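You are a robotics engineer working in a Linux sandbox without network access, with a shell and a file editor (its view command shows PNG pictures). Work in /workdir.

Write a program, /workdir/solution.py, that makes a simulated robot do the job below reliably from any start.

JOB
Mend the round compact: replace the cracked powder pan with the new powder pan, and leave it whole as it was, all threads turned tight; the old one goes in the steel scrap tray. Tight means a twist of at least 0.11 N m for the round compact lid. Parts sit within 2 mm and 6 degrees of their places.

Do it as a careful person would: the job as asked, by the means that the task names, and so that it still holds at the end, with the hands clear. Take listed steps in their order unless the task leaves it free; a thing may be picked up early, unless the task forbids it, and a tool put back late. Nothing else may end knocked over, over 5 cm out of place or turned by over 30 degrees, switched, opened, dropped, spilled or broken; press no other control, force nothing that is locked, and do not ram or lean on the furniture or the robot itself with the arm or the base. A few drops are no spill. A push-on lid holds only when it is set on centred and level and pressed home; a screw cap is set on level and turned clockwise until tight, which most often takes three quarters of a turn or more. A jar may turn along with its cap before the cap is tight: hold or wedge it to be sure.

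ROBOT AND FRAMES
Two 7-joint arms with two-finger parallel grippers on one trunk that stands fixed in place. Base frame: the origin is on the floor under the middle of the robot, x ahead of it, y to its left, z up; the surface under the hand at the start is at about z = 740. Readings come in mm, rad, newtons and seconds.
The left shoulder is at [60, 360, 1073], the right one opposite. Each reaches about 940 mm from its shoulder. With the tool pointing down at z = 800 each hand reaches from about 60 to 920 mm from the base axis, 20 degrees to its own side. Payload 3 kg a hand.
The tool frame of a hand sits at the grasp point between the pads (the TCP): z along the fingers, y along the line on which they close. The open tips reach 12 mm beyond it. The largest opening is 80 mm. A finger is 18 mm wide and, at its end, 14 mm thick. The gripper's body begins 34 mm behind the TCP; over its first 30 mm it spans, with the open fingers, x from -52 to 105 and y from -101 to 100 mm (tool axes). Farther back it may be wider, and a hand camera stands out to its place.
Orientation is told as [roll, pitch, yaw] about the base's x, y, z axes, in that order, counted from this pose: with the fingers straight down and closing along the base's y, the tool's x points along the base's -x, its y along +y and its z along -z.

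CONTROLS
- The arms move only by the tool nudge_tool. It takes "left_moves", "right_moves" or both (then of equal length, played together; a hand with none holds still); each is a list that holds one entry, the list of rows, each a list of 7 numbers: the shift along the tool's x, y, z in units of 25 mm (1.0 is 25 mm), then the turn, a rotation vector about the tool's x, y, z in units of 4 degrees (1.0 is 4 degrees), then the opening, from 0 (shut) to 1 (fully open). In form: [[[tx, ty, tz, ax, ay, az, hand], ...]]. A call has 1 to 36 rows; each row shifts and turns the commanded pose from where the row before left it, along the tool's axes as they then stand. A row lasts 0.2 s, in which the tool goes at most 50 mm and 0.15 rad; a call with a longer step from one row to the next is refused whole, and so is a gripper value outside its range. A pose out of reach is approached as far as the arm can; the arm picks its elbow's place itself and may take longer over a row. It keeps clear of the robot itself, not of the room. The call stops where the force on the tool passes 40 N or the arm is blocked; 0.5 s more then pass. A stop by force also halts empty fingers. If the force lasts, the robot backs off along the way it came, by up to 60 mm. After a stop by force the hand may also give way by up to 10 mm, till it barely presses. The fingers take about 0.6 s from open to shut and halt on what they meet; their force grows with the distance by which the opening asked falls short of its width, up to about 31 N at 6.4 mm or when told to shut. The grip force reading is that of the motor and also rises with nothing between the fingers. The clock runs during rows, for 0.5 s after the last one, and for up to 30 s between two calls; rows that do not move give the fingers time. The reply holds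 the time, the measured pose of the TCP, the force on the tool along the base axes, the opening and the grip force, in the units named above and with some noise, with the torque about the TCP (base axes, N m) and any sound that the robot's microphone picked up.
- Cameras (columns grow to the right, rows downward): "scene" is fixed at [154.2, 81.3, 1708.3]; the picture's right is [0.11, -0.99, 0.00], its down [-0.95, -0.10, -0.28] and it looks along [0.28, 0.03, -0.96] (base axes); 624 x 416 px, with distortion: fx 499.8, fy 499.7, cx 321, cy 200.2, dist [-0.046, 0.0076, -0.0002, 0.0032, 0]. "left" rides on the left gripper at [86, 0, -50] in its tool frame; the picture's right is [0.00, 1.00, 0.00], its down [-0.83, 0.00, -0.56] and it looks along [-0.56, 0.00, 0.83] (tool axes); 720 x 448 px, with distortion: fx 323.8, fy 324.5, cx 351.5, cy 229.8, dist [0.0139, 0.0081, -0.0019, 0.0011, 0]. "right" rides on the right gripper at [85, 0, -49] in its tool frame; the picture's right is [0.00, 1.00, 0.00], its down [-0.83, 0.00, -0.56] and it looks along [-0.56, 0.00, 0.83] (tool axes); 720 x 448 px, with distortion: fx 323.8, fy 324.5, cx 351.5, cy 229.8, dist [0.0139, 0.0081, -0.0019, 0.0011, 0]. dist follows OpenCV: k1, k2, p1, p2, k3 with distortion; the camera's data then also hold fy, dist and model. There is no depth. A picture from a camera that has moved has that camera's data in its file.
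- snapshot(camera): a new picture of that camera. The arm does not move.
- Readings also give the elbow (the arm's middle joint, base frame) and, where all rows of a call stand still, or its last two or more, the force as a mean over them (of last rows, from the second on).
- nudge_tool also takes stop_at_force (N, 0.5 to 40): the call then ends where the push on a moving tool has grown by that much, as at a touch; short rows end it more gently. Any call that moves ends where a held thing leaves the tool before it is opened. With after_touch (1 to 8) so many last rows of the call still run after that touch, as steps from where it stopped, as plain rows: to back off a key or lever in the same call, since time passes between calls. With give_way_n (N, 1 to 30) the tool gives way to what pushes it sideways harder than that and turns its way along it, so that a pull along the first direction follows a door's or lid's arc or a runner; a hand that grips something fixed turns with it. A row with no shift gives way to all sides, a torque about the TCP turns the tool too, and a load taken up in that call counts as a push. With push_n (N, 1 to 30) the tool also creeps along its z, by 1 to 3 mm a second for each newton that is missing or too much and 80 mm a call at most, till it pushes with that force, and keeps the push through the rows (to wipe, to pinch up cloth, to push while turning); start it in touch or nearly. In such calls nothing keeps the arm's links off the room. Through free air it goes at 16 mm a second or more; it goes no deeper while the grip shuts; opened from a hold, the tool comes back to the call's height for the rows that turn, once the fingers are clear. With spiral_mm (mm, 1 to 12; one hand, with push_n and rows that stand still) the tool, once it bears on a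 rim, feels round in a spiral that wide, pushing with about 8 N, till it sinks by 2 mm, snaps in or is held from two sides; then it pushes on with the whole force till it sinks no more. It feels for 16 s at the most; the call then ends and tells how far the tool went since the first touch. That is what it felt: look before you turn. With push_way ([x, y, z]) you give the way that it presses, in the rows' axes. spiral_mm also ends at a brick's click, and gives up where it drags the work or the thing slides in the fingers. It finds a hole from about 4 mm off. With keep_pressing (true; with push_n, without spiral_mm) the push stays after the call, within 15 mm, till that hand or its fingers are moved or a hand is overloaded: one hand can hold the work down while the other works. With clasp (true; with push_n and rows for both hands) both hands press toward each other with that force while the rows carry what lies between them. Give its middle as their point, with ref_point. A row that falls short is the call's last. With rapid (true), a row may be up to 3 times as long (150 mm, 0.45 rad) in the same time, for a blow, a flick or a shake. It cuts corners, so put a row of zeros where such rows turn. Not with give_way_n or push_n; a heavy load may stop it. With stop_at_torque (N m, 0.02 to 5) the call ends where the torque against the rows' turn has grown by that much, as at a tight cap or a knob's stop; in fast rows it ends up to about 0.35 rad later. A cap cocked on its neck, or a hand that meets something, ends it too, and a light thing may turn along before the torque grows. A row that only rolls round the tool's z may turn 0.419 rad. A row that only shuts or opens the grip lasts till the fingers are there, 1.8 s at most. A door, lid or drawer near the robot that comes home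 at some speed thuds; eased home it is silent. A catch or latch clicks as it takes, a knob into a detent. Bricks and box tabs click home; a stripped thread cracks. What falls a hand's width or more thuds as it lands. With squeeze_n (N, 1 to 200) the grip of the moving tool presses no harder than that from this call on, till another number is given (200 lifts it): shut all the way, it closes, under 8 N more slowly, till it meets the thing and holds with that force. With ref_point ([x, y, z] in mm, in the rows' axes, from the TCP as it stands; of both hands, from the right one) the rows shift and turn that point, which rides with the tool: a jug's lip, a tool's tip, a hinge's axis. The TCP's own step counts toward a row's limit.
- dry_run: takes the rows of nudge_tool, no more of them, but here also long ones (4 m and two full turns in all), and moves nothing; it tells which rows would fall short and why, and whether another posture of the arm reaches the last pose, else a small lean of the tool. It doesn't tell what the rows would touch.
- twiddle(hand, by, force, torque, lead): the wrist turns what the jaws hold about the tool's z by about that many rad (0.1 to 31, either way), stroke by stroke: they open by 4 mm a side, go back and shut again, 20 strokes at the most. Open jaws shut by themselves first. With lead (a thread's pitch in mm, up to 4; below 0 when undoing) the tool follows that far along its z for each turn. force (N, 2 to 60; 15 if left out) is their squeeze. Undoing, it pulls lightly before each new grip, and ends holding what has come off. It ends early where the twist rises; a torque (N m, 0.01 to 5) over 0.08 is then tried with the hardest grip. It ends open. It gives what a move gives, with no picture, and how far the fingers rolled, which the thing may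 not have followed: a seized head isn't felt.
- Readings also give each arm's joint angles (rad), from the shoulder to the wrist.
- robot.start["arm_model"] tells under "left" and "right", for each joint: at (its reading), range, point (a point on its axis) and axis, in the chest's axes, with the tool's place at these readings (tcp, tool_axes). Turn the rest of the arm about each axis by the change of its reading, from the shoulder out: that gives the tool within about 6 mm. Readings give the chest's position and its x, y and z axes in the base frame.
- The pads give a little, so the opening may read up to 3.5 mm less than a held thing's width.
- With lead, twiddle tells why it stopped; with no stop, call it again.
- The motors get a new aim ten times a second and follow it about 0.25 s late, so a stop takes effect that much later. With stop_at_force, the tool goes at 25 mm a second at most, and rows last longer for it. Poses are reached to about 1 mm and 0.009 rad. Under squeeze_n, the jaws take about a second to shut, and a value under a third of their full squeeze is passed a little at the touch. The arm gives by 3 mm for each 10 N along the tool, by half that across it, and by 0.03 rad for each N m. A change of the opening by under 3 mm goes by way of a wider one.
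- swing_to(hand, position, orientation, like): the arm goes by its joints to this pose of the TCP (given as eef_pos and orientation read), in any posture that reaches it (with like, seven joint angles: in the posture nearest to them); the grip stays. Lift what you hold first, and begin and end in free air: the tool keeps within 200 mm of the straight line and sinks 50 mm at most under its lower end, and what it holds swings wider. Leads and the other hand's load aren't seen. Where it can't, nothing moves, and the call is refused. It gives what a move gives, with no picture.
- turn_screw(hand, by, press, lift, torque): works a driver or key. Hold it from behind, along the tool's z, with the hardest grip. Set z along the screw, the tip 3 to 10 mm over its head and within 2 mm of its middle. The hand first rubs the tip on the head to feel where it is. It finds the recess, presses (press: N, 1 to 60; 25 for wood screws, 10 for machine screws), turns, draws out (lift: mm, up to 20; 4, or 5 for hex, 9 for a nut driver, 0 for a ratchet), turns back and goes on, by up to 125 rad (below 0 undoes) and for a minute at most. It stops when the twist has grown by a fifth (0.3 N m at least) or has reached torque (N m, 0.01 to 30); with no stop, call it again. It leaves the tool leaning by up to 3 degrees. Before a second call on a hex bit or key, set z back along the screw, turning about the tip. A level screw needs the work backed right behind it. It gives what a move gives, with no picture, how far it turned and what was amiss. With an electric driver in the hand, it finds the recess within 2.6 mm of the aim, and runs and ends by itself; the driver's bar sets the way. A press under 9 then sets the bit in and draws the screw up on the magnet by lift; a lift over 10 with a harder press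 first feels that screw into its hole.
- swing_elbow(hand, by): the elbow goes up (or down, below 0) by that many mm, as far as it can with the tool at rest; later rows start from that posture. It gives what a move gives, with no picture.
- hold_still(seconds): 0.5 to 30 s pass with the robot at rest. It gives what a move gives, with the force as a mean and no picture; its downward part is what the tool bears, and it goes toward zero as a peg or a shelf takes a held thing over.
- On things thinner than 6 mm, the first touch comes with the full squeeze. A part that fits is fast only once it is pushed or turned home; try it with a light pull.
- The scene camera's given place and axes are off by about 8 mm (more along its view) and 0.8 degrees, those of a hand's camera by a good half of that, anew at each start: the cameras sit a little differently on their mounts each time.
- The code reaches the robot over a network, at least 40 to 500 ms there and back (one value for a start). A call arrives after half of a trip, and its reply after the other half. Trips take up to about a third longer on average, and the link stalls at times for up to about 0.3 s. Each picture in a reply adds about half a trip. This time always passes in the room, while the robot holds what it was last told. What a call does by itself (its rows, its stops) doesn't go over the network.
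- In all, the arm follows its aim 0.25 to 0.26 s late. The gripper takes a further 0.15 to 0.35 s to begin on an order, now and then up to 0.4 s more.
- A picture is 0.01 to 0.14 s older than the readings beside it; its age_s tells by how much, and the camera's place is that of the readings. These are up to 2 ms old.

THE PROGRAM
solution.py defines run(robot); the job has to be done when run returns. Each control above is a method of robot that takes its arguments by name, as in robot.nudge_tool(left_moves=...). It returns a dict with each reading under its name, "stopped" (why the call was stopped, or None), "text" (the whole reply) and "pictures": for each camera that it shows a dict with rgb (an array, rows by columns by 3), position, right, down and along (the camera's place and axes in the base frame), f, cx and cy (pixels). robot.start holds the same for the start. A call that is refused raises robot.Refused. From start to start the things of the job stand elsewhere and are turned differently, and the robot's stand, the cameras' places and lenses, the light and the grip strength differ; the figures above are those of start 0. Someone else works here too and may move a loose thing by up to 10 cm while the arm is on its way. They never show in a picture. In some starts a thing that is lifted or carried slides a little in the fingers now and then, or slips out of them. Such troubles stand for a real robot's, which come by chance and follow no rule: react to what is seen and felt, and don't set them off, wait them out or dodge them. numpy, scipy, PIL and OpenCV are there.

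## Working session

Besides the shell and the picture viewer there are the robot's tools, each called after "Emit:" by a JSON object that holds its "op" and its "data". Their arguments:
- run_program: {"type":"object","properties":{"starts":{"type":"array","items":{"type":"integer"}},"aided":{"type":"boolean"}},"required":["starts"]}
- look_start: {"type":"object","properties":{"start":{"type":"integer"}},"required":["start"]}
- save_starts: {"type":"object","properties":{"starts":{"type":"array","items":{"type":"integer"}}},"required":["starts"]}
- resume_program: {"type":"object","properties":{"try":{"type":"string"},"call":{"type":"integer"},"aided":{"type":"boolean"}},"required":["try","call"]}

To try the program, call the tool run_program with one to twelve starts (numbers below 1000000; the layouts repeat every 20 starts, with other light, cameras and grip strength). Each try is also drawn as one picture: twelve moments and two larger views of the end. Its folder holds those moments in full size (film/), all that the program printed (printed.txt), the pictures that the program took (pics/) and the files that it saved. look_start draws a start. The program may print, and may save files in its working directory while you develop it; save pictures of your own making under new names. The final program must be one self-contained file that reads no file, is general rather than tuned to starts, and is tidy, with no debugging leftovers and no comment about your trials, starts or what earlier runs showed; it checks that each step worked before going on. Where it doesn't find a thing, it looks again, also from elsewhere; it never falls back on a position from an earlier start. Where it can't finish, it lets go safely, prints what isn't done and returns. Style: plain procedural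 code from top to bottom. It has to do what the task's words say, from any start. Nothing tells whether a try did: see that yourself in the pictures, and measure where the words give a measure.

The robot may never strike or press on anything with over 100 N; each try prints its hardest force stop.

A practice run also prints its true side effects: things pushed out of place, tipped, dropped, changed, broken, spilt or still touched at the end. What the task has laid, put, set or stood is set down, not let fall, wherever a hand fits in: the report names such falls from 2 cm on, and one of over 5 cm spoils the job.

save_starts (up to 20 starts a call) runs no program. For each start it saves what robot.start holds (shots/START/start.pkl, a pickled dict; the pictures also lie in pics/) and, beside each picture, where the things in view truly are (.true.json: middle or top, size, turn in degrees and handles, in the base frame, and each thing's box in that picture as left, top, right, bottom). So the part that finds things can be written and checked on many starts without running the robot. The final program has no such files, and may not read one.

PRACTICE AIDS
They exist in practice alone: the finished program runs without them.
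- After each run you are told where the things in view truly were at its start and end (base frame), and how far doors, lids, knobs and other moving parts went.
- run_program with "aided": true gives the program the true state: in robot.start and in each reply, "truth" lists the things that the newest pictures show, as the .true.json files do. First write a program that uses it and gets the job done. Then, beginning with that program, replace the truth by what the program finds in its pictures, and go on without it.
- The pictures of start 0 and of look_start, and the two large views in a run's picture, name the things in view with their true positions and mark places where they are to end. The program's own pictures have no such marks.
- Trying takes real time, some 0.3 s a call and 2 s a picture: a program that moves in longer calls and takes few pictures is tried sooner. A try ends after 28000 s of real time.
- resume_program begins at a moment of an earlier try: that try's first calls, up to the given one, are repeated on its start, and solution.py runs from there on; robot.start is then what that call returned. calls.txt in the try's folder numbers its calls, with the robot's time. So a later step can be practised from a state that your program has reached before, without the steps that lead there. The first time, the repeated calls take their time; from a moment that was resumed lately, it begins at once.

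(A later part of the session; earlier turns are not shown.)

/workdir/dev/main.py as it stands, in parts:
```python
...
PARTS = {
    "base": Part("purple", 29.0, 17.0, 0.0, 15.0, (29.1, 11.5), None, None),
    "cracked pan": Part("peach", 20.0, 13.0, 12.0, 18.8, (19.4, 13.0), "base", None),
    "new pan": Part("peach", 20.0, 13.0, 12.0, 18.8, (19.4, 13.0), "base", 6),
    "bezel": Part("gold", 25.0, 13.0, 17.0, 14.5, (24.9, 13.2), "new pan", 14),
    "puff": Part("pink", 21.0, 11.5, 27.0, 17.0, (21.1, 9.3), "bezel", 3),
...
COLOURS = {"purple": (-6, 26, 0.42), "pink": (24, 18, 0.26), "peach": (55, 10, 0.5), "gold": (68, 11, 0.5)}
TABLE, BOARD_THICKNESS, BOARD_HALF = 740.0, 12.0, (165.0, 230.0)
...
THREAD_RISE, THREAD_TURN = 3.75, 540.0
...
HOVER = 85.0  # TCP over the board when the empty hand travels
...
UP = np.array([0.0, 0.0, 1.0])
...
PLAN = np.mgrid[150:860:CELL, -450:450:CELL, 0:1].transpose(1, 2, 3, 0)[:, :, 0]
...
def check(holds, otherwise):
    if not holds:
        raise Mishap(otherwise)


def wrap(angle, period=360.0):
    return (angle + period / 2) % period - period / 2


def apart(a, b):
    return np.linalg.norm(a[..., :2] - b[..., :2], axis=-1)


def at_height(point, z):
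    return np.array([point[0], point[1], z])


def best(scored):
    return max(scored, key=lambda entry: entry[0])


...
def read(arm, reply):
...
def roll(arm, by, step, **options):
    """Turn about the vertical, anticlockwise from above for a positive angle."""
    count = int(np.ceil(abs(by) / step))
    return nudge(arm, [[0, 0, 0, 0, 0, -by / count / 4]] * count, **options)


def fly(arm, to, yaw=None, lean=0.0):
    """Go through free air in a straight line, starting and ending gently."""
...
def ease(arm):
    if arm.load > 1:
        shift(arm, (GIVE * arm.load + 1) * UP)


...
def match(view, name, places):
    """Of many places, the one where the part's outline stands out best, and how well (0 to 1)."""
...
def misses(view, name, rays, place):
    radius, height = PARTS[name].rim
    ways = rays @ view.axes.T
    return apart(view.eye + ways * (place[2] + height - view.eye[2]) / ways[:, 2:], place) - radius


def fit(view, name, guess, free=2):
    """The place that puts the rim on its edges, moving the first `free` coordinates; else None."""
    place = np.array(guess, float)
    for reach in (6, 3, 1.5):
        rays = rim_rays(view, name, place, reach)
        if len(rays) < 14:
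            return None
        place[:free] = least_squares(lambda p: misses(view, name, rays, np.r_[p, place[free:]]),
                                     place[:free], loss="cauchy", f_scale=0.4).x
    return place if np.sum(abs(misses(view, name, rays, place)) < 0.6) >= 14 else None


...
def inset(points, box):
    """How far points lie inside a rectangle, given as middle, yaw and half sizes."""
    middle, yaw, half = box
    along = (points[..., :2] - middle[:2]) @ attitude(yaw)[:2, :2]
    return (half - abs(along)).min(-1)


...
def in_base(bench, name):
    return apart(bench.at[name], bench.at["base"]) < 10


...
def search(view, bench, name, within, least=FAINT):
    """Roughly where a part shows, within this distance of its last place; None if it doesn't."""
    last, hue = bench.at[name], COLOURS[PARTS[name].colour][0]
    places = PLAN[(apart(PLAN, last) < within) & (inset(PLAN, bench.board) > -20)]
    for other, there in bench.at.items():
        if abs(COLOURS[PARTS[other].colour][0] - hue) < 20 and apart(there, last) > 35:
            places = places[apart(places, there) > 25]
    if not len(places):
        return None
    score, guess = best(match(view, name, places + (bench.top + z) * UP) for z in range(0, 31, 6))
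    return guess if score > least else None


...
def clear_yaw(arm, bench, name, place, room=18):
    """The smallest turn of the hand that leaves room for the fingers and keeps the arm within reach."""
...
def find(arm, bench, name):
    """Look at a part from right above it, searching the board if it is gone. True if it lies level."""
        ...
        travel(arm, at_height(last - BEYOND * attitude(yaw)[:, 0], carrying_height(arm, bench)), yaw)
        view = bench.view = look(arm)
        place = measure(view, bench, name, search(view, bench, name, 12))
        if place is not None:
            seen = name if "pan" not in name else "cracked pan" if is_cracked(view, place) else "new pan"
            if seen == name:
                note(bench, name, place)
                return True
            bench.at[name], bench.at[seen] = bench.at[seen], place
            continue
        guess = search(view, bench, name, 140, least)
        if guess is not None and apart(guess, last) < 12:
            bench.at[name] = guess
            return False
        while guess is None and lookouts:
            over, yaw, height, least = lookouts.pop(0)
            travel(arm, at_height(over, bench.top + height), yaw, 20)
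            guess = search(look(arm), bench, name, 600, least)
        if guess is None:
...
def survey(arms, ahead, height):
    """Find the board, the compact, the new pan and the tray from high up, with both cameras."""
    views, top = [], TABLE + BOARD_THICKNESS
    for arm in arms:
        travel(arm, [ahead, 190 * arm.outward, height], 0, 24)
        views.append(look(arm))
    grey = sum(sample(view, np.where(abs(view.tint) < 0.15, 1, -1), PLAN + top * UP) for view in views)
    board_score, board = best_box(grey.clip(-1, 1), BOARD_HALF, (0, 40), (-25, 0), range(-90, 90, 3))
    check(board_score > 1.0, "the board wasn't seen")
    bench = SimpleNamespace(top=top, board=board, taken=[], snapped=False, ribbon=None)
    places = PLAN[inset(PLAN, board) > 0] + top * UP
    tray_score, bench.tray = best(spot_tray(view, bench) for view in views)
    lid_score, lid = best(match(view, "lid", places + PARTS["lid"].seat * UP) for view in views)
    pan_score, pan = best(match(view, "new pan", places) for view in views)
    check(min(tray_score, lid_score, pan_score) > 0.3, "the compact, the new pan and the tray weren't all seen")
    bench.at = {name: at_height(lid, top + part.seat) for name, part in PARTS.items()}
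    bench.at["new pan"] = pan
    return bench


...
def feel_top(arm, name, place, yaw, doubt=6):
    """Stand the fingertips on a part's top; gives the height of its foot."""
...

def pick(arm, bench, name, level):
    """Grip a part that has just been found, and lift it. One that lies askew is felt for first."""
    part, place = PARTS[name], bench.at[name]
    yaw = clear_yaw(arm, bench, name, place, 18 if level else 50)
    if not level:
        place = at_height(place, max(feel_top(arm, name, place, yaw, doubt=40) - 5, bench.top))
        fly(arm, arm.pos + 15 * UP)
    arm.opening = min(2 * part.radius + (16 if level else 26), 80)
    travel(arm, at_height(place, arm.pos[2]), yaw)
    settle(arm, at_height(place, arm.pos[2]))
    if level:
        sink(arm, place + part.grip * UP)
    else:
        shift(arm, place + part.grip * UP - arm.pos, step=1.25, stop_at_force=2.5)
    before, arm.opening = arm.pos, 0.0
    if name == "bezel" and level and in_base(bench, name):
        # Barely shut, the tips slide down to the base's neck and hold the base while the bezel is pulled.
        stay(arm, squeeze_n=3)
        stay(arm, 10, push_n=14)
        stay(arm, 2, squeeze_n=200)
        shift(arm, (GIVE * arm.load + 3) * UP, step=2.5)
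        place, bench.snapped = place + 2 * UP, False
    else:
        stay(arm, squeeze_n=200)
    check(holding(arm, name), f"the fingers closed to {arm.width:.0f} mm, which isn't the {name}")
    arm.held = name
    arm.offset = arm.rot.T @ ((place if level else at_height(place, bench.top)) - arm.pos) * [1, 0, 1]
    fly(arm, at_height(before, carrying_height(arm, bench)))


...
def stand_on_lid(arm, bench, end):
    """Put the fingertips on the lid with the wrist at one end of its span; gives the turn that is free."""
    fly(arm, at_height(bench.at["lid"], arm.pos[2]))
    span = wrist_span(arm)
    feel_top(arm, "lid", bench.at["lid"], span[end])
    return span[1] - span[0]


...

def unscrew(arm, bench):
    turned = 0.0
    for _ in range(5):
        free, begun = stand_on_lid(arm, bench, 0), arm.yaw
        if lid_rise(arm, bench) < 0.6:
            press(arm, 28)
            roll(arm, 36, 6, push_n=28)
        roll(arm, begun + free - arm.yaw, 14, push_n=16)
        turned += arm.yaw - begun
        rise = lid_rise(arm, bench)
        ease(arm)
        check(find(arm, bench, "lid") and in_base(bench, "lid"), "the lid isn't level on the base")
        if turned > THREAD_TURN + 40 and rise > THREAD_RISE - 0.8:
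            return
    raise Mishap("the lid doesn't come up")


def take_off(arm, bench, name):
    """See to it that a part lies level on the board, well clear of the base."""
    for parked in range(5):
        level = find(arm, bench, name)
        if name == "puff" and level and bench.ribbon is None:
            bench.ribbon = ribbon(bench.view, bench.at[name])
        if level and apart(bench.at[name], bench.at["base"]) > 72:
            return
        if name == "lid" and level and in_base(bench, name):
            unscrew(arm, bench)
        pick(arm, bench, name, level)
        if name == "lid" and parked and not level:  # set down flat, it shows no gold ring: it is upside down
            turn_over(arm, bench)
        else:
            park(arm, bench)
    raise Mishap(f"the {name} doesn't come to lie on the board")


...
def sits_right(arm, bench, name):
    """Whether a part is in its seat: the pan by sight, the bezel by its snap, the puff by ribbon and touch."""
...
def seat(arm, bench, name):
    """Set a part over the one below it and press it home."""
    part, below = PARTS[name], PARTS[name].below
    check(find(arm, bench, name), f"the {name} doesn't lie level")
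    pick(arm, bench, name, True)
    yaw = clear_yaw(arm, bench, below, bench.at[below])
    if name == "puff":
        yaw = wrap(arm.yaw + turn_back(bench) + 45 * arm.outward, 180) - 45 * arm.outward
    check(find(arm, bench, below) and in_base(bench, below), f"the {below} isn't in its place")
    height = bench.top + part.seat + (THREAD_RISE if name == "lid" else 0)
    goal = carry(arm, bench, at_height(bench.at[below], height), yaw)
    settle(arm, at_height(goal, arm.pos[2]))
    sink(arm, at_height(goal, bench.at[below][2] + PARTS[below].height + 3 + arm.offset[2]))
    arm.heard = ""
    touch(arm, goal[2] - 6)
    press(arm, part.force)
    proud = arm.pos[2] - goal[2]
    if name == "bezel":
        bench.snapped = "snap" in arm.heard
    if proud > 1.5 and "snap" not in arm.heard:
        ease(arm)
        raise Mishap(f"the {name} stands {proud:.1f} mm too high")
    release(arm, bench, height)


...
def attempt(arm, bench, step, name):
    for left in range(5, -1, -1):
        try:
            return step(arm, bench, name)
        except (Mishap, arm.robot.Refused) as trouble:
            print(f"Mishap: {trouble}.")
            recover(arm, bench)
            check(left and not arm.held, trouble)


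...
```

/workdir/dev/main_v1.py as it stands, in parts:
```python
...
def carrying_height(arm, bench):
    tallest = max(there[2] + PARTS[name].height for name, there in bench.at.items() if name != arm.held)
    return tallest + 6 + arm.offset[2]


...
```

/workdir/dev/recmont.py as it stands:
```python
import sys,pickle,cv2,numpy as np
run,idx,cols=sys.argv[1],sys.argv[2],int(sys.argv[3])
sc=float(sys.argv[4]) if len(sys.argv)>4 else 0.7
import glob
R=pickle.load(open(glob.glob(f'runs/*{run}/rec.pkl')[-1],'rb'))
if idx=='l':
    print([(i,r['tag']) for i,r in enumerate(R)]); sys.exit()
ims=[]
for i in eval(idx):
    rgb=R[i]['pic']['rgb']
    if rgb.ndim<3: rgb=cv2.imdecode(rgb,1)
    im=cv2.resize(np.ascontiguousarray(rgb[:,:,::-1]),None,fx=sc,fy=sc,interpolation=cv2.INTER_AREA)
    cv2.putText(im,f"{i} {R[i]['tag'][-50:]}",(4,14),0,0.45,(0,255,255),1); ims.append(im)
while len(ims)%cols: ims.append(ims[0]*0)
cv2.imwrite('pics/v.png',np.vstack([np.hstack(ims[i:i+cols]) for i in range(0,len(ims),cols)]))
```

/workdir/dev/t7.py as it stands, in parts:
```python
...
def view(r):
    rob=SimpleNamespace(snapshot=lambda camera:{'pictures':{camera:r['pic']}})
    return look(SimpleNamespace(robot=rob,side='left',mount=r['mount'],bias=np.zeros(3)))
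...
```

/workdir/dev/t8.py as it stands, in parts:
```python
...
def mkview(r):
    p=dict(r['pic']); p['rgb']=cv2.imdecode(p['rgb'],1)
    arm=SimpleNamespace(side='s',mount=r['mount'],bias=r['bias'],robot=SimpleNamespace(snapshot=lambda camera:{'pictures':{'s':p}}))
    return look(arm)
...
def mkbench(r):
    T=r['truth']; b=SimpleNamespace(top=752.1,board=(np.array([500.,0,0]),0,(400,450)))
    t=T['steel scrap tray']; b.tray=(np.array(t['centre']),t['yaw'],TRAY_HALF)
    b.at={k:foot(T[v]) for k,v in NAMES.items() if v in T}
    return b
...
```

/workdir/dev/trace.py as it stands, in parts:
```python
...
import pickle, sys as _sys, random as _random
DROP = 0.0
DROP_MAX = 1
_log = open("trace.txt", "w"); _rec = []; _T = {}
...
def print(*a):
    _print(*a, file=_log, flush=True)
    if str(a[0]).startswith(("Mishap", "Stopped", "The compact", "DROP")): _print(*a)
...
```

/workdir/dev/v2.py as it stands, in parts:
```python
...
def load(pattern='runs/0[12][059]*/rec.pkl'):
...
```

```bash
cd /workdir; python3 dev/recmont.py 035_start157 '[26,27,28,29]' 2 1.0
```

```text
(no output)
```

View /workdir/pics/v.png

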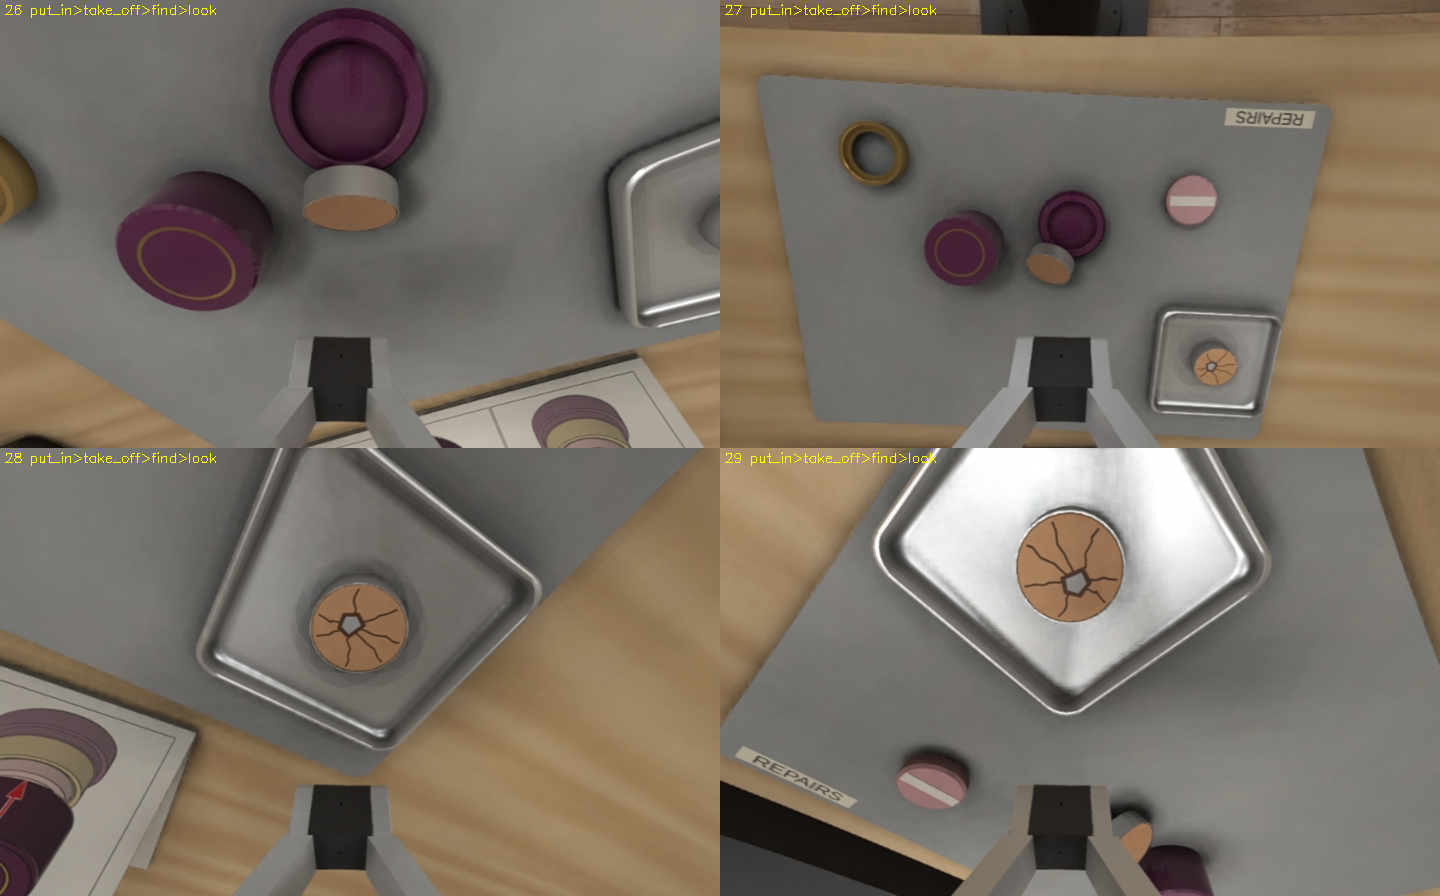

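```bash
cd /workdir; python3 - <<'E'
s=open('dev/main.py').read()
def rep(a,b):
    global s
    assert s.count(a)==1,(s.count(a),a)
    s=s.replace(a,b)
rep('''    return place if np.sum(abs(misses(view, name, rays, place)) < 0.6) >= 14 else None
''','''    return place if np.sum(abs(misses(view, name, rays, place)) < 0.6) >= max(14, len(rays) / 2) else None
''')
rep('''    places = PLAN[(apart(PLAN, last) < within) & (inset(PLAN, bench.board) > -20)]
    for other, there in bench.at.items():
        if abs(COLOURS[PARTS[other].colour][0] - hue) < 20 and apart(there, last) > 35:
            places = places[apart(places, there) > 25]
    if not len(places):
        return None
    score, guess = best(match(view, name, places + (bench.top + z) * UP) for z in range(0, 31, 6))
    return guess if score > least else None
''','''    near = PLAN[(apart(PLAN, last) < within) & (inset(PLAN, bench.board) > -20)]
    alike = [there - view.eye for other, there in bench.at.items()
             if abs(COLOURS[PARTS[other].colour][0] - hue) < 20 and apart(there, last) > 35]
    found = [(least, None)]
    for z in range(0, 31, 6):
        places = near + (bench.top + z) * UP
        for sight in alike:
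            places = places[np.linalg.norm(np.cross(places - view.eye, sight), axis=1) > 25 * np.linalg.norm(sight)]
        if len(places):
            found.append(match(view, name, places))
    return best(found)[1]
''')
rep('''            bench.at[name], bench.at[seen] = bench.at[seen], place
            continue
''','''            elsewhere = bench.at[seen] if apart(bench.at[seen], place) > 35 else bench.board[0]
            bench.at[name], bench.at[seen] = at_height(elsewhere, bench.top), place
            continue
''')
rep('''taken=[], snapped=False, ribbon=None)''','''taken=[], snapped=False, ribbon=None, wary=False)''')
rep('''def pick(arm, bench, name, level):
    """Grip a part that has just been found, and lift it. One that lies askew is felt for first."""
    part, place = PARTS[name], bench.at[name]
    yaw = clear_yaw(arm, bench, name, place, 18 if level else 50)
    if not level:
        place = at_height(place, max(feel_top(arm, name, place, yaw, doubt=40) - 5, bench.top))
        fly(arm, arm.pos + 15 * UP)
''','''def probe(arm, bench, name, yaw):
    """Feel for a part that may lie askew, and rise again."""
    felt = feel_top(arm, name, bench.at[name], yaw, doubt=40)
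    fly(arm, at_height(arm.pos, bench.top + HOVER))
    return felt


def lies_level(arm, bench, name):
    """Find a part and tell whether it lies level. After a mishap, a touch has to confirm the picture."""
    return find(arm, bench, name) and not (bench.wary and probe(arm, bench, name, arm.yaw) > bench.at[name][2] + 2)


def pick(arm, bench, name, level):
    """Grip a part that has just been found, and lift it. One that lies askew is gripped across its slope."""
    part, place = PARTS[name], bench.at[name]
    yaw = clear_yaw(arm, bench, name, place, 18 if level else 50)
    if not level:
        yaws = wrap(yaw + np.array([0, -45, 45, 90]) + 60 * arm.outward, 180) - 60 * arm.outward
        felt = [probe(arm, bench, name, one) for one in yaws]
        yaw, place = yaws[np.argmin(np.subtract(felt, [2, 0, 0, 0]))], at_height(place, max(min(felt) - 3, bench.top))
''')
rep('''def unscrew(arm, bench):
    turned = 0.0
''','''def unscrew(arm, bench):
    """Turn the lid free. One that has only just caught its thread has to be turned in a little first."""
    if bench.at["lid"][2] > bench.top + PARTS["lid"].seat + THREAD_RISE / 2:
        stand_on_lid(arm, bench, 1)
        roll(arm, -120, 9, push_n=16)
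        ease(arm)
        check(sits_right(arm, bench, "lid"), "the lid isn't level on the base")
    turned = 0.0
''')
rep('''        check(find(arm, bench, "lid") and in_base(bench, "lid"), "the lid isn't level on the base")
        if turned''','''        check(sits_right(arm, bench, "lid"), "the lid isn't level on the base")
        if turned''')
rep('''        level = find(arm, bench, name)
        if name == "puff" and level''','''        level = lies_level(arm, bench, name)
        if name == "puff" and level''')
rep('''        level = find(arm, bench, name)
        if level and inset''','''        level = lies_level(arm, bench, name)
        if level and inset''')
rep('''    """Set a part over the one below it and press it home."""''','''    """Set a part over the one below it and press it home. The lid then hangs on its thread and isn't lifted again."""''')
rep('''    if proud > 1.5 and "snap" not in arm.heard:''','''    if proud > 1.5 and name != "lid" and "snap" not in arm.heard:''')
rep('''    for left in range(5, -1, -1):
        try:
            return step(arm, bench, name)
        except (Mishap, arm.robot.Refused) as trouble:
            print(f"Mishap: {trouble}.")
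''','''    for left in range(7, -1, -1):
        try:
            return step(arm, bench, name)
        except (Mishap, arm.robot.Refused) as trouble:
            print(f"Mishap: {trouble}.")
            bench.wary = True
''')
open('dev/main.py','w').write(s)
E
awk 'length>120' dev/main.py; cp dev/main.py dev/main_v5.py
python3 dev/t8.py 'runs/034*/rec.pkl' | cut -c1-200
python3 - <<'E'
import sys; sys.path.insert(0,'/workdir/dev')
from t8 import *
R=pickle.load(open('/workdir/runs/035_start157/rec.pkl','rb'))
for i in (26,27):
    v=mkview(R[i]); b=mkbench(R[i]); g=search(v,b,'new pan',600,0.05); print(g,b.at['new pan'],match(v,'new pan',g[None])[0])
E
```

```text
    return max(there[2] + PARTS[name].height for name, there in bench.at.items() if name != arm.held) + 8 + arm.offset[2]
034_start11 50 lid tilt 0 score 0.71 [ 6.  0. -8.] [-0.4 -0.   0.2] [-0.4 -0.   0.2] [ 6.  0. -8.]
('base', 752) 12 mean [ 0.89 -0.24 -0.22  0.04   nan] min [ 0.63 -1.02 -1.09 -0.39   nan] max [1.   0.59 0.37 0.31  nan]
('bezel', 752) 36 mean [0.92 0.3  0.02 0.04  nan] min [ 0.63 -3.   -0.95 -0.49   nan] max [1.   1.1  0.69 0.63  nan]
('bezel', 768) 48 mean [ 0.93 -0.1  -0.1   0.1    nan] min [ 0.76 -0.79 -0.62 -0.55   nan] max [1.   0.45 0.54 0.9   nan]
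('cracked pan', 752) 1 mean [ 1.   -1.82 -0.61 -0.3   0.2 ] min [ 1.   -1.82 -0.61 -0.3   0.2 ] max [ 1.   -1.82 -0.61 -0.3   0.2 ]
('cracked pan', 756) 24 mean [ 0.99 -1.47 -0.09  0.16  0.21] min [ 0.98 -3.13 -1.02 -0.98  0.2 ] max [ 1.   -0.04  0.61  0.73  0.22]
('cracked pan', 764) 12 mean [ 1.   -1.24 -0.04 -0.02  0.21] min [ 0.99 -1.95 -0.31 -0.45  0.2 ] max [ 1.   -0.41  0.45  0.32  0.22]
('lid', 752) 36 mean [ 0.9   0.02  0.02 -0.08   nan] min [ 0.56 -0.4  -0.48 -0.59   nan] max [1.   0.51 0.66 0.48  nan]
('lid', 764) 24 mean [0.92 0.01 0.04 0.05  nan] min [ 0.69 -0.44 -0.54 -0.5    nan] max [1.   0.69 0.65 0.7   nan]
('lid', 768) 47 mean [ 0.91  0.08 -0.03  0.05   nan] min [ 0.63 -0.42 -0.76 -0.67   nan] max [1.   0.81 0.51 1.    nan]
('new pan', 752) 26 mean [ 0.98 -0.98  0.05  0.03  0.  ] min [ 0.83 -2.76 -0.54 -0.75  0.  ] max [1.   0.08 0.6  0.6  0.  ]
('new pan', 764) 36 mean [ 1.   -1.    0.04 -0.04  0.  ] min [ 0.99 -2.14 -0.68 -0.68  0.  ] max [1.   0.04 0.64 0.81 0.  ]
('puff', 752) 36 mean [ 0.81  0.31 -0.23  0.14   nan] min [ 0.75 -0.19 -0.94 -0.66   nan] max [0.85 0.95 0.18 0.7   nan]
('puff', 780) 48 mean [0.78 0.46 0.09 0.12  nan] min [ 0.68 -1.01 -1.07 -0.55   nan] max [0.86 1.32 0.8  0.87  nan]Traceback (most recent call last):
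  File "<stdin>", line 5, in <module>
  File "/workdir/dev/main.py", line 373, in search
    found.append(match(view, name, places))
                 ~~~~~^^^^^^^^^^^^^^^^^^^^
  File "/workdir/dev/main.py", line 268, in match
    inside, outside, filled = (sample(view, image, points).mean(1)
    ^^^^^^^^^^^^^^^^^^^^^^^
  File "/workdir/dev/main.py", line 268, in <genexpr>
    inside, outside, filled = (sample(view, image, points).mean(1)
                               ~~~~~~^^^^^^^^^^^^^^^^^^^^^
  File "/workdir/dev/main.py", line 246, in sample
    return cv2.remap(image.astype(np.float32), column.astype(np.float32), row.astype(np.float32),
           ~~~~~~~~~^^^^^^^^^^^^^^^^^^^^^^^^^^^^^^^^^^^^^^^^^^^^^^^^^^^^^^^^^^^^^^^^^^^^^^^^^^^^^
                     cv2.INTER_LINEAR, borderValue=unseen)
                     ^^^^^^^^^^^^^^^^^^^^^^^^^^^^^^^^^^^^^
cv2.error: OpenCV(4.12.0) /io/opencv/modules/imgproc/src/imgwarp.cpp:1713: error: (-215:Assertion failed) dst.cols < SHRT_MAX && dst.rows < SHRT_MAX && src.cols < SHRT_MAX && src.rows < SHRT_MAX in function 'remap'
```

```bash
cd /workdir; python3 - <<'E'
s=open('dev/main.py').read()
a='''    return max(there[2] + PARTS[name].height for name, there in bench.at.items() if name != arm.held) + 8 + arm.offset[2]
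'''
b='''    tallest = max(there[2] + PARTS[name].height for name, there in bench.at.items() if name != arm.held)
    return tallest + 8 + arm.offset[2]
'''
assert a in s
open('dev/main.py','w').write(s.replace(a,b))
import sys; sys.path.insert(0,'/workdir/dev')
from t8 import *
R=pickle.load(open('/workdir/runs/035_start157/rec.pkl','rb'))
for i in (26,27):
    v=mkview(R[i]); b=mkbench(R[i]); b.board=(np.array([450.,0,0]),0,BOARD_HALF); g=search(v,b,'new pan',600,0.05); print(g,b.at['new pan'],match(v,'new pan',g[None])[0])
E
cat dev/main.py dev/trace.py | sed 's/^DROP = 0.0/DROP = 0.45/; s/^DROP_MAX = 1/DROP_MAX = 2/' > solution.py
```

```text
[410.   12.5 758.1] [413.  10. 749.] 0.28130618
[415.   10.  752.1] [413.  10. 749.] 0.39117837
```

Emit:
{"op": "run_program", "data": {"starts": [140,142,148,149,151,153,157,141,143,145], "aided": true}}

```text
start 140: the program ran to its end; ended at 1513 s after 695 calls; force stops 0; side effects: none; picture: runs/038_start140/film.png
truly, at the start (base frame, mm): round compact base middle [388.0, 12.0, 760.0], turned -129.0 degrees; new powder pan middle [397.0, 104.0, 758.0], turned 2.0 degrees; round compact lid middle [388.0, 12.0, 780.0], turned -129.0 degrees; scrap tray top [504.0, 231.0, 756.0], turned -90.0 degrees; steel scrap tray middle [504.0, 231.0, 759.0], turned -90.0 degrees; compact leaflet middle [739.0, 70.0, 873.0], turned -96.0 degrees; repairs work board middle [434.0, 66.0, 746.0], turned -90.0 degrees
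truly, at the end (base frame, mm): round compact base middle [388.0, 8.0, 760.0], turned -124.0 degrees; new powder pan middle [423.0, 8.0, 772.0], turned 90.0 degrees; powder puff middle [314.0, -54.0, 757.0], turned -62.0 degrees; gold bezel middle [326.0, 177.0, 758.0], turned -139.0 degrees; round compact lid middle [510.0, -15.0, 768.0], turned 151.0 degrees; cracked powder pan middle [503.0, 231.0, 762.0], turned -101.0 degrees; scrap tray top [504.0, 231.0, 756.0], turned -90.0 degrees; repairs work board middle [434.0, 66.0, 746.0], turned -90.0 degrees; steel scrap tray middle [504.0, 231.0, 759.0], turned -90.0 degrees; pink face cloth middle [356.0, -665.0, 761.0]; compact leaflet middle [749.0, 69.0, 873.0], turned -94.0 degrees; black sock tray middle [585.0, -425.0, 757.0], turned -90.0 degrees; white guest towel middle [546.0, -650.0, 757.0]
DROP lid [395.0, -51.0, 783.0] tilt 81 call 68
Mishap: the lid slipped in the fingers or out of them.
Mishap: the arm was stopped on its way.
Mishap: the lid slipped in the fingers or out of them.
DROP lid [622.0, -78.0, 774.0] tilt 165 call 171
Mishap: the puff slipped in the fingers or out of them.
DROP puff [387.0, 5.0, 786.0] tilt 10 call 313
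Mishap: the cracked pan slipped in the fingers or out of them.
DROP cracked pan [400.0, 32.0, 775.0] tilt 0 call 433
Mishap: the new pan slipped in the fingers or out of them.
DROP new pan [423.0, 8.0, 771.0] tilt 51 call 515
Mishap: the fingers closed to 21 mm, which isn't the new pan.
Mishap: the new pan wasn't found.
Mishap: the new pan wasn't found.
Mishap: the new pan wasn't found.
Mishap: the new pan wasn't found.
Mishap: the new pan wasn't found.
Mishap: the new pan wasn't found.
Stopped: the new pan wasn't found. Not done: put in the new pan, snap on the bezel, put in the puff, screw the lid tight, see that the cracked pan is still in the tray.

start 142: the program ran to its end; ended at 1092 s after 563 calls; force stops 0; side effects: none; picture: runs/038_start142/film.png
truly, at the start (base frame, mm): round compact base middle [531.0, 46.0, 760.0], turned -104.0 degrees; new powder pan middle [444.0, 7.0, 758.0], turned 17.0 degrees; round compact lid middle [531.0, 46.0, 780.0], turned -104.0 degrees; scrap tray top [561.0, 179.0, 756.0], turned -91.0 degrees; steel scrap tray middle [561.0, 179.0, 759.0], turned -91.0 degrees; repairs work board middle [489.0, 15.0, 746.0], turned -91.0 degrees; compact leaflet middle [795.0, 55.0, 873.0], turned -95.0 degrees; black sock tray middle [635.0, -475.0, 757.0], turned -90.0 degrees
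truly, at the end (base frame, mm): round compact base middle [537.0, 41.0, 760.0], turned -104.0 degrees; round compact lid middle [537.0, 41.0, 780.0], turned -82.0 degrees; cracked powder pan middle [558.0, 181.0, 762.0], turned -145.0 degrees; scrap tray top [561.0, 178.0, 756.0], turned -91.0 degrees; steel scrap tray middle [561.0, 178.0, 759.0], turned -91.0 degrees; repairs work board middle [489.0, 14.0, 746.0], turned -91.0 degrees; compact leaflet middle [795.0, 55.0, 873.0], turned -95.0 degrees; pink face cloth middle [406.0, -715.0, 761.0]; black sock tray middle [635.0, -475.0, 757.0], turned -90.0 degrees; white guest towel middle [596.0, -700.0, 757.0]
Mishap: the puff slipped in the fingers or out of them.
DROP puff [467.0, 83.0, 757.0] tilt 0 call 80
Mishap: the bezel slipped in the fingers or out of them.
DROP bezel [482.0, -51.0, 758.0] tilt 0 call 103
Mishap: the new pan slipped in the fingers or out of them.
DROP new pan [471.0, 11.0, 758.0] tilt 0 call 166
Mishap: the new pan slipped in the fingers or out of them.
DROP new pan [419.0, 9.0, 758.0] tilt 0 call 210
Mishap: the bezel slipped in the fingers or out of them.
DROP bezel [574.0, 31.0, 770.0] tilt 31 call 269
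Mishap: the fingers closed to 0 mm, which isn't the bezel.
Mishap: the puff slipped in the fingers or out of them.
DROP puff [471.0, 81.0, 757.0] tilt 0 call 413
DROP lid [557.0, -37.0, 815.0] tilt 0 call 506
The compact is mended and the cracked pan is in the scrap tray.

start 148: the program ran to its end; ended at 1696 s after 807 calls; force stops 0; side effects: none; picture: runs/038_start148/film.png
truly, at the start (base frame, mm): round compact base middle [645.0, -150.0, 760.0], turned -46.0 degrees; new powder pan middle [504.0, -288.0, 758.0], turned 9.0 degrees; round compact lid middle [645.0, -150.0, 780.0], turned -46.0 degrees; scrap tray top [596.0, -9.0, 756.0], turned 12.0 degrees; steel scrap tray middle [596.0, -9.0, 759.0], turned 12.0 degrees; repairs work board middle [584.0, -67.0, 746.0], turned -86.0 degrees; compact leaflet middle [922.0, -47.0, 873.0], turned -91.0 degrees; black sock tray middle [735.0, -525.0, 757.0], turned -90.0 degrees
truly, at the end (base frame, mm): round compact base middle [651.0, -148.0, 760.0], turned -41.0 degrees; new powder pan middle [650.0, -147.0, 770.0], turned 8.0 degrees; powder puff middle [696.0, -234.0, 757.0], turned -42.0 degrees; gold bezel middle [485.0, -128.0, 758.0], turned 165.0 degrees; round compact lid middle [559.0, -198.0, 768.0], turned -171.0 degrees; cracked powder pan middle [599.0, -27.0, 762.0], turned -167.0 degrees; scrap tray top [596.0, -8.0, 756.0], turned 12.0 degrees; repairs work board middle [584.0, -66.0, 746.0], turned -86.0 degrees; steel scrap tray middle [596.0, -8.0, 759.0], turned 12.0 degrees; compact leaflet middle [922.0, -47.0, 873.0], turned -91.0 degrees
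Mishap: the bezel slipped in the fingers or out of them.
DROP bezel [571.0, -141.0, 758.0] tilt 180 call 112
Mishap: the cracked pan slipped in the fingers or out of them.
DROP cracked pan [618.0, -71.0, 767.0] tilt 30 call 143
Mishap: the fingers closed to 0 mm, which isn't the cracked pan.
Mishap: the cracked pan slipped in the fingers or out of them.
DROP cracked pan [599.0, -27.0, 762.0] tilt 0 call 193
Mishap: the new pan slipped in the fingers or out of them.
DROP new pan [600.0, -32.0, 775.0] tilt 0 call 220
Mishap: the new pan slipped in the fingers or out of them.
DROP new pan [681.0, -117.0, 764.0] tilt 20 call 307
Mishap: the bezel slipped in the fingers or out of them.
DROP bezel [629.0, -133.0, 773.0] tilt 139 call 466
Mishap: the fingers closed to 6 mm, which isn't the bezel.
Mishap: the fingers closed to 0 mm, which isn't the bezel.
Mishap: the bezel stands 4.3 mm too high.
Mishap: the bezel stands 4.3 mm too high.
Mishap: the bezel stands 4.6 mm too high.
Mishap: the bezel stands 4.5 mm too high.
Mishap: the bezel stands 4.7 mm too high.
Stopped: the bezel stands 4.7 mm too high. Not done: snap on the bezel, put in the puff, screw the lid tight, see that the cracked pan is still in the tray.

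start 149: the program ran to its end; ended at 1452 s after 695 calls; force stops 0; side effects: none; picture: runs/038_start149/film.png
truly, at the start (base frame, mm): round compact base middle [459.0, -77.0, 760.0], turned -42.0 degrees; new powder pan middle [380.0, -64.0, 758.0], turned 177.0 degrees; round compact lid middle [459.0, -77.0, 780.0], turned -42.0 degrees; scrap tray top [423.0, 57.0, 756.0], turned -54.0 degrees; black sock tray middle [635.0, -475.0, 757.0], turned -90.0 degrees; compact leaflet middle [826.0, 34.0, 873.0], turned -71.0 degrees; repairs work board middle [477.0, -22.0, 746.0], turned -89.0 degrees; steel scrap tray middle [423.0, 57.0, 759.0], turned -54.0 degrees
truly, at the end (base frame, mm): round compact base middle [460.0, -64.0, 760.0], turned -3.0 degrees; new powder pan middle [425.0, -84.0, 772.0], turned 120.0 degrees; powder puff middle [578.0, -33.0, 757.0], turned -173.0 degrees; gold bezel middle [404.0, -163.0, 758.0], turned -39.0 degrees; round compact lid middle [507.0, -158.0, 768.0], turned 137.0 degrees; cracked powder pan middle [423.0, 56.0, 762.0], turned -53.0 degrees; scrap tray top [423.0, 57.0, 756.0], turned -54.0 degrees; repairs work board middle [477.0, -22.0, 746.0], turned -89.0 degrees; steel scrap tray middle [423.0, 57.0, 759.0], turned -54.0 degrees; compact leaflet middle [832.0, 34.0, 873.0], turned -72.0 degrees
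Mishap: the lid slipped in the fingers or out of them.
DROP lid [466.0, -72.0, 789.0] tilt 20 call 69
Mishap: the lid slipped in the fingers or out of them.
DROP lid [471.0, -72.0, 789.0] tilt 22 call 116
Mishap: the fingers closed to 62 mm, which isn't the lid.
Mishap: the fingers closed to 62 mm, which isn't the lid.
Mishap: the puff slipped in the fingers or out of them.
DROP puff [481.0, -71.0, 788.0] tilt 0 call 242
Mishap: the cracked pan slipped in the fingers or out of them.
DROP cracked pan [465.0, -77.0, 770.0] tilt 0 call 359
Mishap: the new pan slipped in the fingers or out of them.
DROP new pan [481.0, -83.0, 775.0] tilt 0 call 430
Mishap: the new pan slipped in the fingers or out of them.
DROP new pan [429.0, -87.0, 769.0] tilt 37 call 500
Mishap: the fingers closed to 22 mm, which isn't the new pan.
Mishap: the fingers closed to 13 mm, which isn't the new pan.
Mishap: the new pan wasn't found.
Mishap: the new pan wasn't found.
Mishap: the new pan wasn't found.
Mishap: the new pan wasn't found.
Stopped: the new pan wasn't found. Not done: put in the new pan, snap on the bezel, put in the puff, screw the lid tight, see that the cracked pan is still in the tray.

start 151: the program ran to its end; ended at 1141 s after 539 calls; force stops 0; side effects: none; picture: runs/038_start151/film.png
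truly, at the start (base frame, mm): round compact base middle [390.0, -23.0, 760.0], turned -58.0 degrees; new powder pan middle [564.0, -66.0, 758.0], turned -140.0 degrees; round compact lid middle [390.0, -23.0, 780.0], turned -58.0 degrees; scrap tray top [558.0, 101.0, 756.0], turned -90.0 degrees; steel scrap tray middle [558.0, 101.0, 759.0], turned -90.0 degrees; repairs work board middle [487.0, -63.0, 746.0], turned -90.0 degrees; black sock tray middle [635.0, -525.0, 757.0], turned -90.0 degrees; compact leaflet middle [835.0, -20.0, 873.0], turned -76.0 degrees
truly, at the end (base frame, mm): round compact base middle [398.0, -30.0, 760.0], turned -59.0 degrees; round compact lid middle [398.0, -30.0, 780.0], turned -29.0 degrees; cracked powder pan middle [557.0, 102.0, 762.0], turned -100.0 degrees; scrap tray top [559.0, 101.0, 756.0], turned -90.0 degrees; steel scrap tray middle [559.0, 101.0, 759.0], turned -90.0 degrees; repairs work board middle [487.0, -64.0, 746.0], turned -90.0 degrees; compact leaflet middle [835.0, -20.0, 873.0], turned -76.0 degrees; black sock tray middle [635.0, -525.0, 757.0], turned -90.0 degrees; pink face cloth middle [406.0, -765.0, 761.0]
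Mishap: the bezel slipped in the fingers or out of them.
DROP bezel [447.0, -21.0, 758.0] tilt 0 call 183
Mishap: the lid slipped in the fingers or out of them.
DROP lid [450.0, -58.0, 768.0] tilt 0 call 308
Mishap: the lid slipped in the fingers or out of them.
DROP lid [481.0, -11.0, 768.0] tilt 180 call 357
The compact is mended and the cracked pan is in the scrap tray.

start 153: the program ran to its end; ended at 1031 s after 548 calls; force stops 0; side effects: none; picture: runs/038_start153/film.png
truly, at the start (base frame, mm): round compact base middle [563.0, -164.0, 760.0], turned -51.0 degrees; new powder pan middle [484.0, 23.0, 758.0], turned 135.0 degrees; round compact lid middle [563.0, -164.0, 780.0], turned -51.0 degrees; scrap tray top [612.0, 4.0, 756.0], turned 117.0 degrees; black sock tray middle [685.0, -475.0, 757.0], turned -90.0 degrees; repairs work board middle [526.0, -9.0, 746.0], turned -92.0 degrees; steel scrap tray middle [612.0, 4.0, 759.0], turned 117.0 degrees
truly, at the end (base frame, mm): round compact lid middle [576.0, -160.0, 780.0], turned -88.0 degrees; cracked powder pan middle [608.0, -4.0, 762.0], turned -60.0 degrees; scrap tray top [612.0, 4.0, 756.0], turned 117.0 degrees; steel scrap tray middle [612.0, 4.0, 759.0], turned 117.0 degrees; repairs work board middle [527.0, -9.0, 746.0], turned -92.0 degrees; compact leaflet middle [823.0, -19.0, 873.0], turned -93.0 degrees
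DROP lid [460.0, -136.0, 768.0] tilt 180 call 67
Mishap: the cracked pan slipped in the fingers or out of them.
DROP cracked pan [608.0, -5.0, 762.0] tilt 0 call 196
Mishap: the new pan slipped in the fingers or out of them.
DROP new pan [497.0, 6.0, 758.0] tilt 0 call 224
Mishap: the new pan slipped in the fingers or out of them.
DROP new pan [532.0, -43.0, 758.0] tilt 0 call 243
Mishap: the bezel slipped in the fingers or out of them.
DROP bezel [610.0, -166.0, 770.0] tilt 31 call 294
Mishap: the fingers closed to 0 mm, which isn't the bezel.
Mishap: the bezel slipped in the fingers or out of them.
DROP bezel [564.0, -103.0, 758.0] tilt 0 call 347
Mishap: the puff slipped in the fingers or out of them.
DROP puff [635.0, -131.0, 757.0] tilt 0 call 422
The compact is mended and the cracked pan is in the scrap tray.

start 157: the program ran to its end; ended at 895 s after 341 calls; force stops 0; side effects: none; picture: runs/038_start157/film.png
truly, at the start (base frame, mm): round compact base middle [377.0, 29.0, 760.0], turned -109.0 degrees; new powder pan middle [515.0, -26.0, 758.0], turned -12.0 degrees; round compact lid middle [377.0, 29.0, 780.0], turned -109.0 degrees; scrap tray top [514.0, 163.0, 756.0], turned -92.0 degrees; compact leaflet middle [734.0, -88.0, 873.0], turned -88.0 degrees; repairs work board middle [438.0, 1.0, 746.0], turned -92.0 degrees; steel scrap tray middle [514.0, 163.0, 759.0], turned -92.0 degrees; black sock tray middle [585.0, -475.0, 757.0], turned -90.0 degrees
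truly, at the end (base frame, mm): round compact base middle [379.0, 26.0, 760.0], turned -106.0 degrees; new powder pan middle [439.0, 52.0, 758.0], turned -161.0 degrees; powder puff middle [343.0, 123.0, 757.0], turned -136.0 degrees; gold bezel middle [460.0, -117.0, 758.0], turned -136.0 degrees; round compact lid middle [374.0, -62.0, 768.0], turned 156.0 degrees; cracked powder pan middle [515.0, 162.0, 762.0], turned 179.0 degrees; scrap tray top [514.0, 163.0, 756.0], turned -92.0 degrees; repairs work board middle [438.0, 1.0, 746.0], turned -92.0 degrees; steel scrap tray middle [514.0, 163.0, 759.0], turned -92.0 degrees; compact leaflet middle [734.0, -88.0, 873.0], turned -88.0 degrees; black sock tray middle [585.0, -475.0, 757.0], turned -90.0 degrees; pink face cloth middle [356.0, -715.0, 761.0]; white guest towel middle [546.0, -700.0, 757.0]
Mishap: the lid slipped in the fingers or out of them.
DROP lid [374.0, -62.0, 768.0] tilt 0 call 63
Mishap: the new pan slipped in the fingers or out of them.
DROP new pan [439.0, 52.0, 758.0] tilt 180 call 191
Mishap: the new pan wasn't found.
Mishap: the new pan wasn't found.
Mishap: the new pan wasn't found.
Mishap: the new pan wasn't found.
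Mishap: the new pan wasn't found.
Mishap: the new pan wasn't found.
Mishap: the new pan wasn't found.
Stopped: the new pan wasn't found. Not done: put in the new pan, snap on the bezel, put in the puff, screw the lid tight, see that the cracked pan is still in the tray.

start 141: the program ran to its end; ended at 1158 s after 584 calls; force stops 0; side effects: none; picture: runs/038_start141/film.png
truly, at the start (base frame, mm): round compact base middle [378.0, -9.0, 760.0], turned -121.0 degrees; new powder pan middle [391.0, -160.0, 758.0], turned 150.0 degrees; round compact lid middle [378.0, -9.0, 780.0], turned -121.0 degrees; scrap tray top [497.0, 64.0, 756.0], turned -172.0 degrees; compact leaflet middle [742.0, -32.0, 873.0], turned -89.0 degrees; black sock tray middle [585.0, -425.0, 757.0], turned -90.0 degrees; steel scrap tray middle [497.0, 64.0, 759.0], turned -172.0 degrees; repairs work board middle [445.0, 40.0, 746.0], turned -90.0 degrees
truly, at the end (base frame, mm): round compact base middle [388.0, 13.0, 760.0], turned -140.0 degrees; new powder pan middle [387.0, 13.0, 770.0], turned 63.0 degrees; round compact lid middle [388.0, 13.0, 780.0], turned -67.0 degrees; cracked powder pan middle [486.0, 62.0, 762.0], turned -147.0 degrees; scrap tray top [497.0, 64.0, 756.0], turned -172.0 degrees; steel scrap tray middle [497.0, 64.0, 759.0], turned -172.0 degrees; repairs work board middle [445.0, 40.0, 746.0], turned -90.0 degrees; compact leaflet middle [742.0, -32.0, 873.0], turned -89.0 degrees
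Mishap: the puff slipped in the fingers or out of them.
DROP puff [451.0, -69.0, 757.0] tilt 0 call 99
Mishap: the cracked pan slipped in the fingers or out of them.
DROP cracked pan [486.0, 61.0, 762.0] tilt 0 call 158
Mishap: the new pan slipped in the fingers or out of them.
DROP new pan [385.0, 17.0, 775.0] tilt 0 call 187
Mishap: the new pan slipped in the fingers or out of them.
DROP new pan [388.0, 28.0, 769.0] tilt 39 call 233
Mishap: the fingers closed to 6 mm, which isn't the new pan.
Mishap: the bezel slipped in the fingers or out of them.
DROP bezel [385.0, -44.0, 758.0] tilt 0 call 342
Mishap: the bezel slipped in the fingers or out of them.
DROP bezel [384.0, -55.0, 758.0] tilt 0 call 389
DROP lid [383.0, 9.0, 784.0] tilt 0 call 527
The compact is mended and the cracked pan is in the scrap tray.

start 143: the program ran to its end; ended at 1005 s after 418 calls; force stops 0; side effects: none; picture: runs/038_start143/film.png
truly, at the start (base frame, mm): round compact base middle [456.0, 24.0, 760.0], turned -50.0 degrees; new powder pan middle [309.0, -133.0, 758.0], turned 121.0 degrees; round compact lid middle [456.0, 24.0, 780.0], turned -50.0 degrees; scrap tray top [435.0, 159.0, 756.0], turned 144.0 degrees; steel scrap tray middle [435.0, 159.0, 759.0], turned 144.0 degrees; compact leaflet middle [774.0, -18.0, 873.0], turned -77.0 degrees; repairs work board middle [431.0, 74.0, 746.0], turned -94.0 degrees; black sock tray middle [585.0, -475.0, 757.0], turned -90.0 degrees
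truly, at the end (base frame, mm): round compact base middle [459.0, 21.0, 760.0], turned -47.0 degrees; new powder pan middle [309.0, -133.0, 758.0], turned 121.0 degrees; powder puff middle [378.0, -40.0, 757.0], turned -38.0 degrees; gold bezel middle [441.0, 28.0, 774.0], turned -52.0 degrees; round compact lid middle [502.0, -70.0, 768.0], turned -158.0 degrees; cracked powder pan middle [459.0, 22.0, 770.0], turned -47.0 degrees; scrap tray top [435.0, 159.0, 756.0], turned 144.0 degrees; steel scrap tray middle [435.0, 159.0, 759.0], turned 144.0 degrees; repairs work board middle [431.0, 74.0, 746.0], turned -94.0 degrees; compact leaflet middle [786.0, -14.0, 873.0], turned -81.0 degrees; black sock tray middle [585.0, -475.0, 757.0], turned -90.0 degrees; pink face cloth middle [356.0, -715.0, 761.0]; white guest towel middle [546.0, -700.0, 757.0]
Mishap: the puff slipped in the fingers or out of them.
DROP puff [407.0, -16.0, 757.0] tilt 0 call 85
Mishap: the bezel slipped in the fingers or out of them.
DROP bezel [441.0, 28.0, 774.0] tilt 44 call 138
Mishap: something is in the hand's way.
Mishap: the bezel wasn't found.
Mishap: the hand met nothing below.
Mishap: the bezel wasn't found.
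Mishap: the bezel wasn't found.
Mishap: the fingers closed to 0 mm, which isn't the bezel.
Mishap: the fingers closed to 0 mm, which isn't the bezel.
Stopped: the fingers closed to 0 mm, which isn't the bezel. Not done: take off the bezel, put the cracked pan in the tray, put in the new pan, snap on the bezel, put in the puff, screw the lid tight, see that the cracked pan is still in the tray.

start 145: the program ran to its end; ended at 1093 s after 612 calls; force stops 0; side effects: none; picture: runs/038_start145/film.png
truly, at the start (base frame, mm): round compact base middle [486.0, 24.0, 760.0], turned -60.0 degrees; new powder pan middle [521.0, -107.0, 758.0], turned 100.0 degrees; round compact lid middle [486.0, 24.0, 780.0], turned -60.0 degrees; scrap tray top [501.0, 152.0, 756.0], turned -22.0 degrees; steel scrap tray middle [501.0, 152.0, 759.0], turned -22.0 degrees; repairs work board middle [523.0, 80.0, 746.0], turned -92.0 degrees; black sock tray middle [685.0, -375.0, 757.0], turned -90.0 degrees; compact leaflet middle [868.0, 188.0, 873.0], turned -90.0 degrees
truly, at the end (base frame, mm): round compact base middle [498.0, 42.0, 760.0], turned -55.0 degrees; round compact lid middle [498.0, 42.0, 780.0], turned 3.0 degrees; cracked powder pan middle [502.0, 140.0, 762.0], turned -30.0 degrees; scrap tray top [502.0, 152.0, 756.0], turned -22.0 degrees; steel scrap tray middle [502.0, 152.0, 759.0], turned -22.0 degrees; repairs work board middle [524.0, 80.0, 746.0], turned -92.0 degrees; pink face cloth middle [456.0, -615.0, 761.0]; compact leaflet middle [868.0, 188.0, 873.0], turned -90.0 degrees; white guest towel middle [646.0, -600.0, 757.0]
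Mishap: the bezel slipped in the fingers or out of them.
DROP bezel [562.0, -32.0, 758.0] tilt 0 call 117
Mishap: the cracked pan slipped in the fingers or out of them.
DROP cracked pan [502.0, 140.0, 762.0] tilt 0 call 153
Mishap: the bezel slipped in the fingers or out of them.
DROP bezel [562.0, -29.0, 758.0] tilt 0 call 228
Mishap: the lid slipped in the fingers or out of them.
DROP lid [521.0, -6.0, 783.0] tilt 42 call 344
Mishap: the fingers closed to 0 mm, which isn't the lid.
Mishap: the lid slipped in the fingers or out of them.
DROP lid [587.0, -61.0, 768.0] tilt 0 call 405
Mishap: the puff slipped in the fingers or out of them.
DROP puff [433.0, -31.0, 757.0] tilt 0 call 477
The compact is mended and the cracked pan is in the scrap tray.
```

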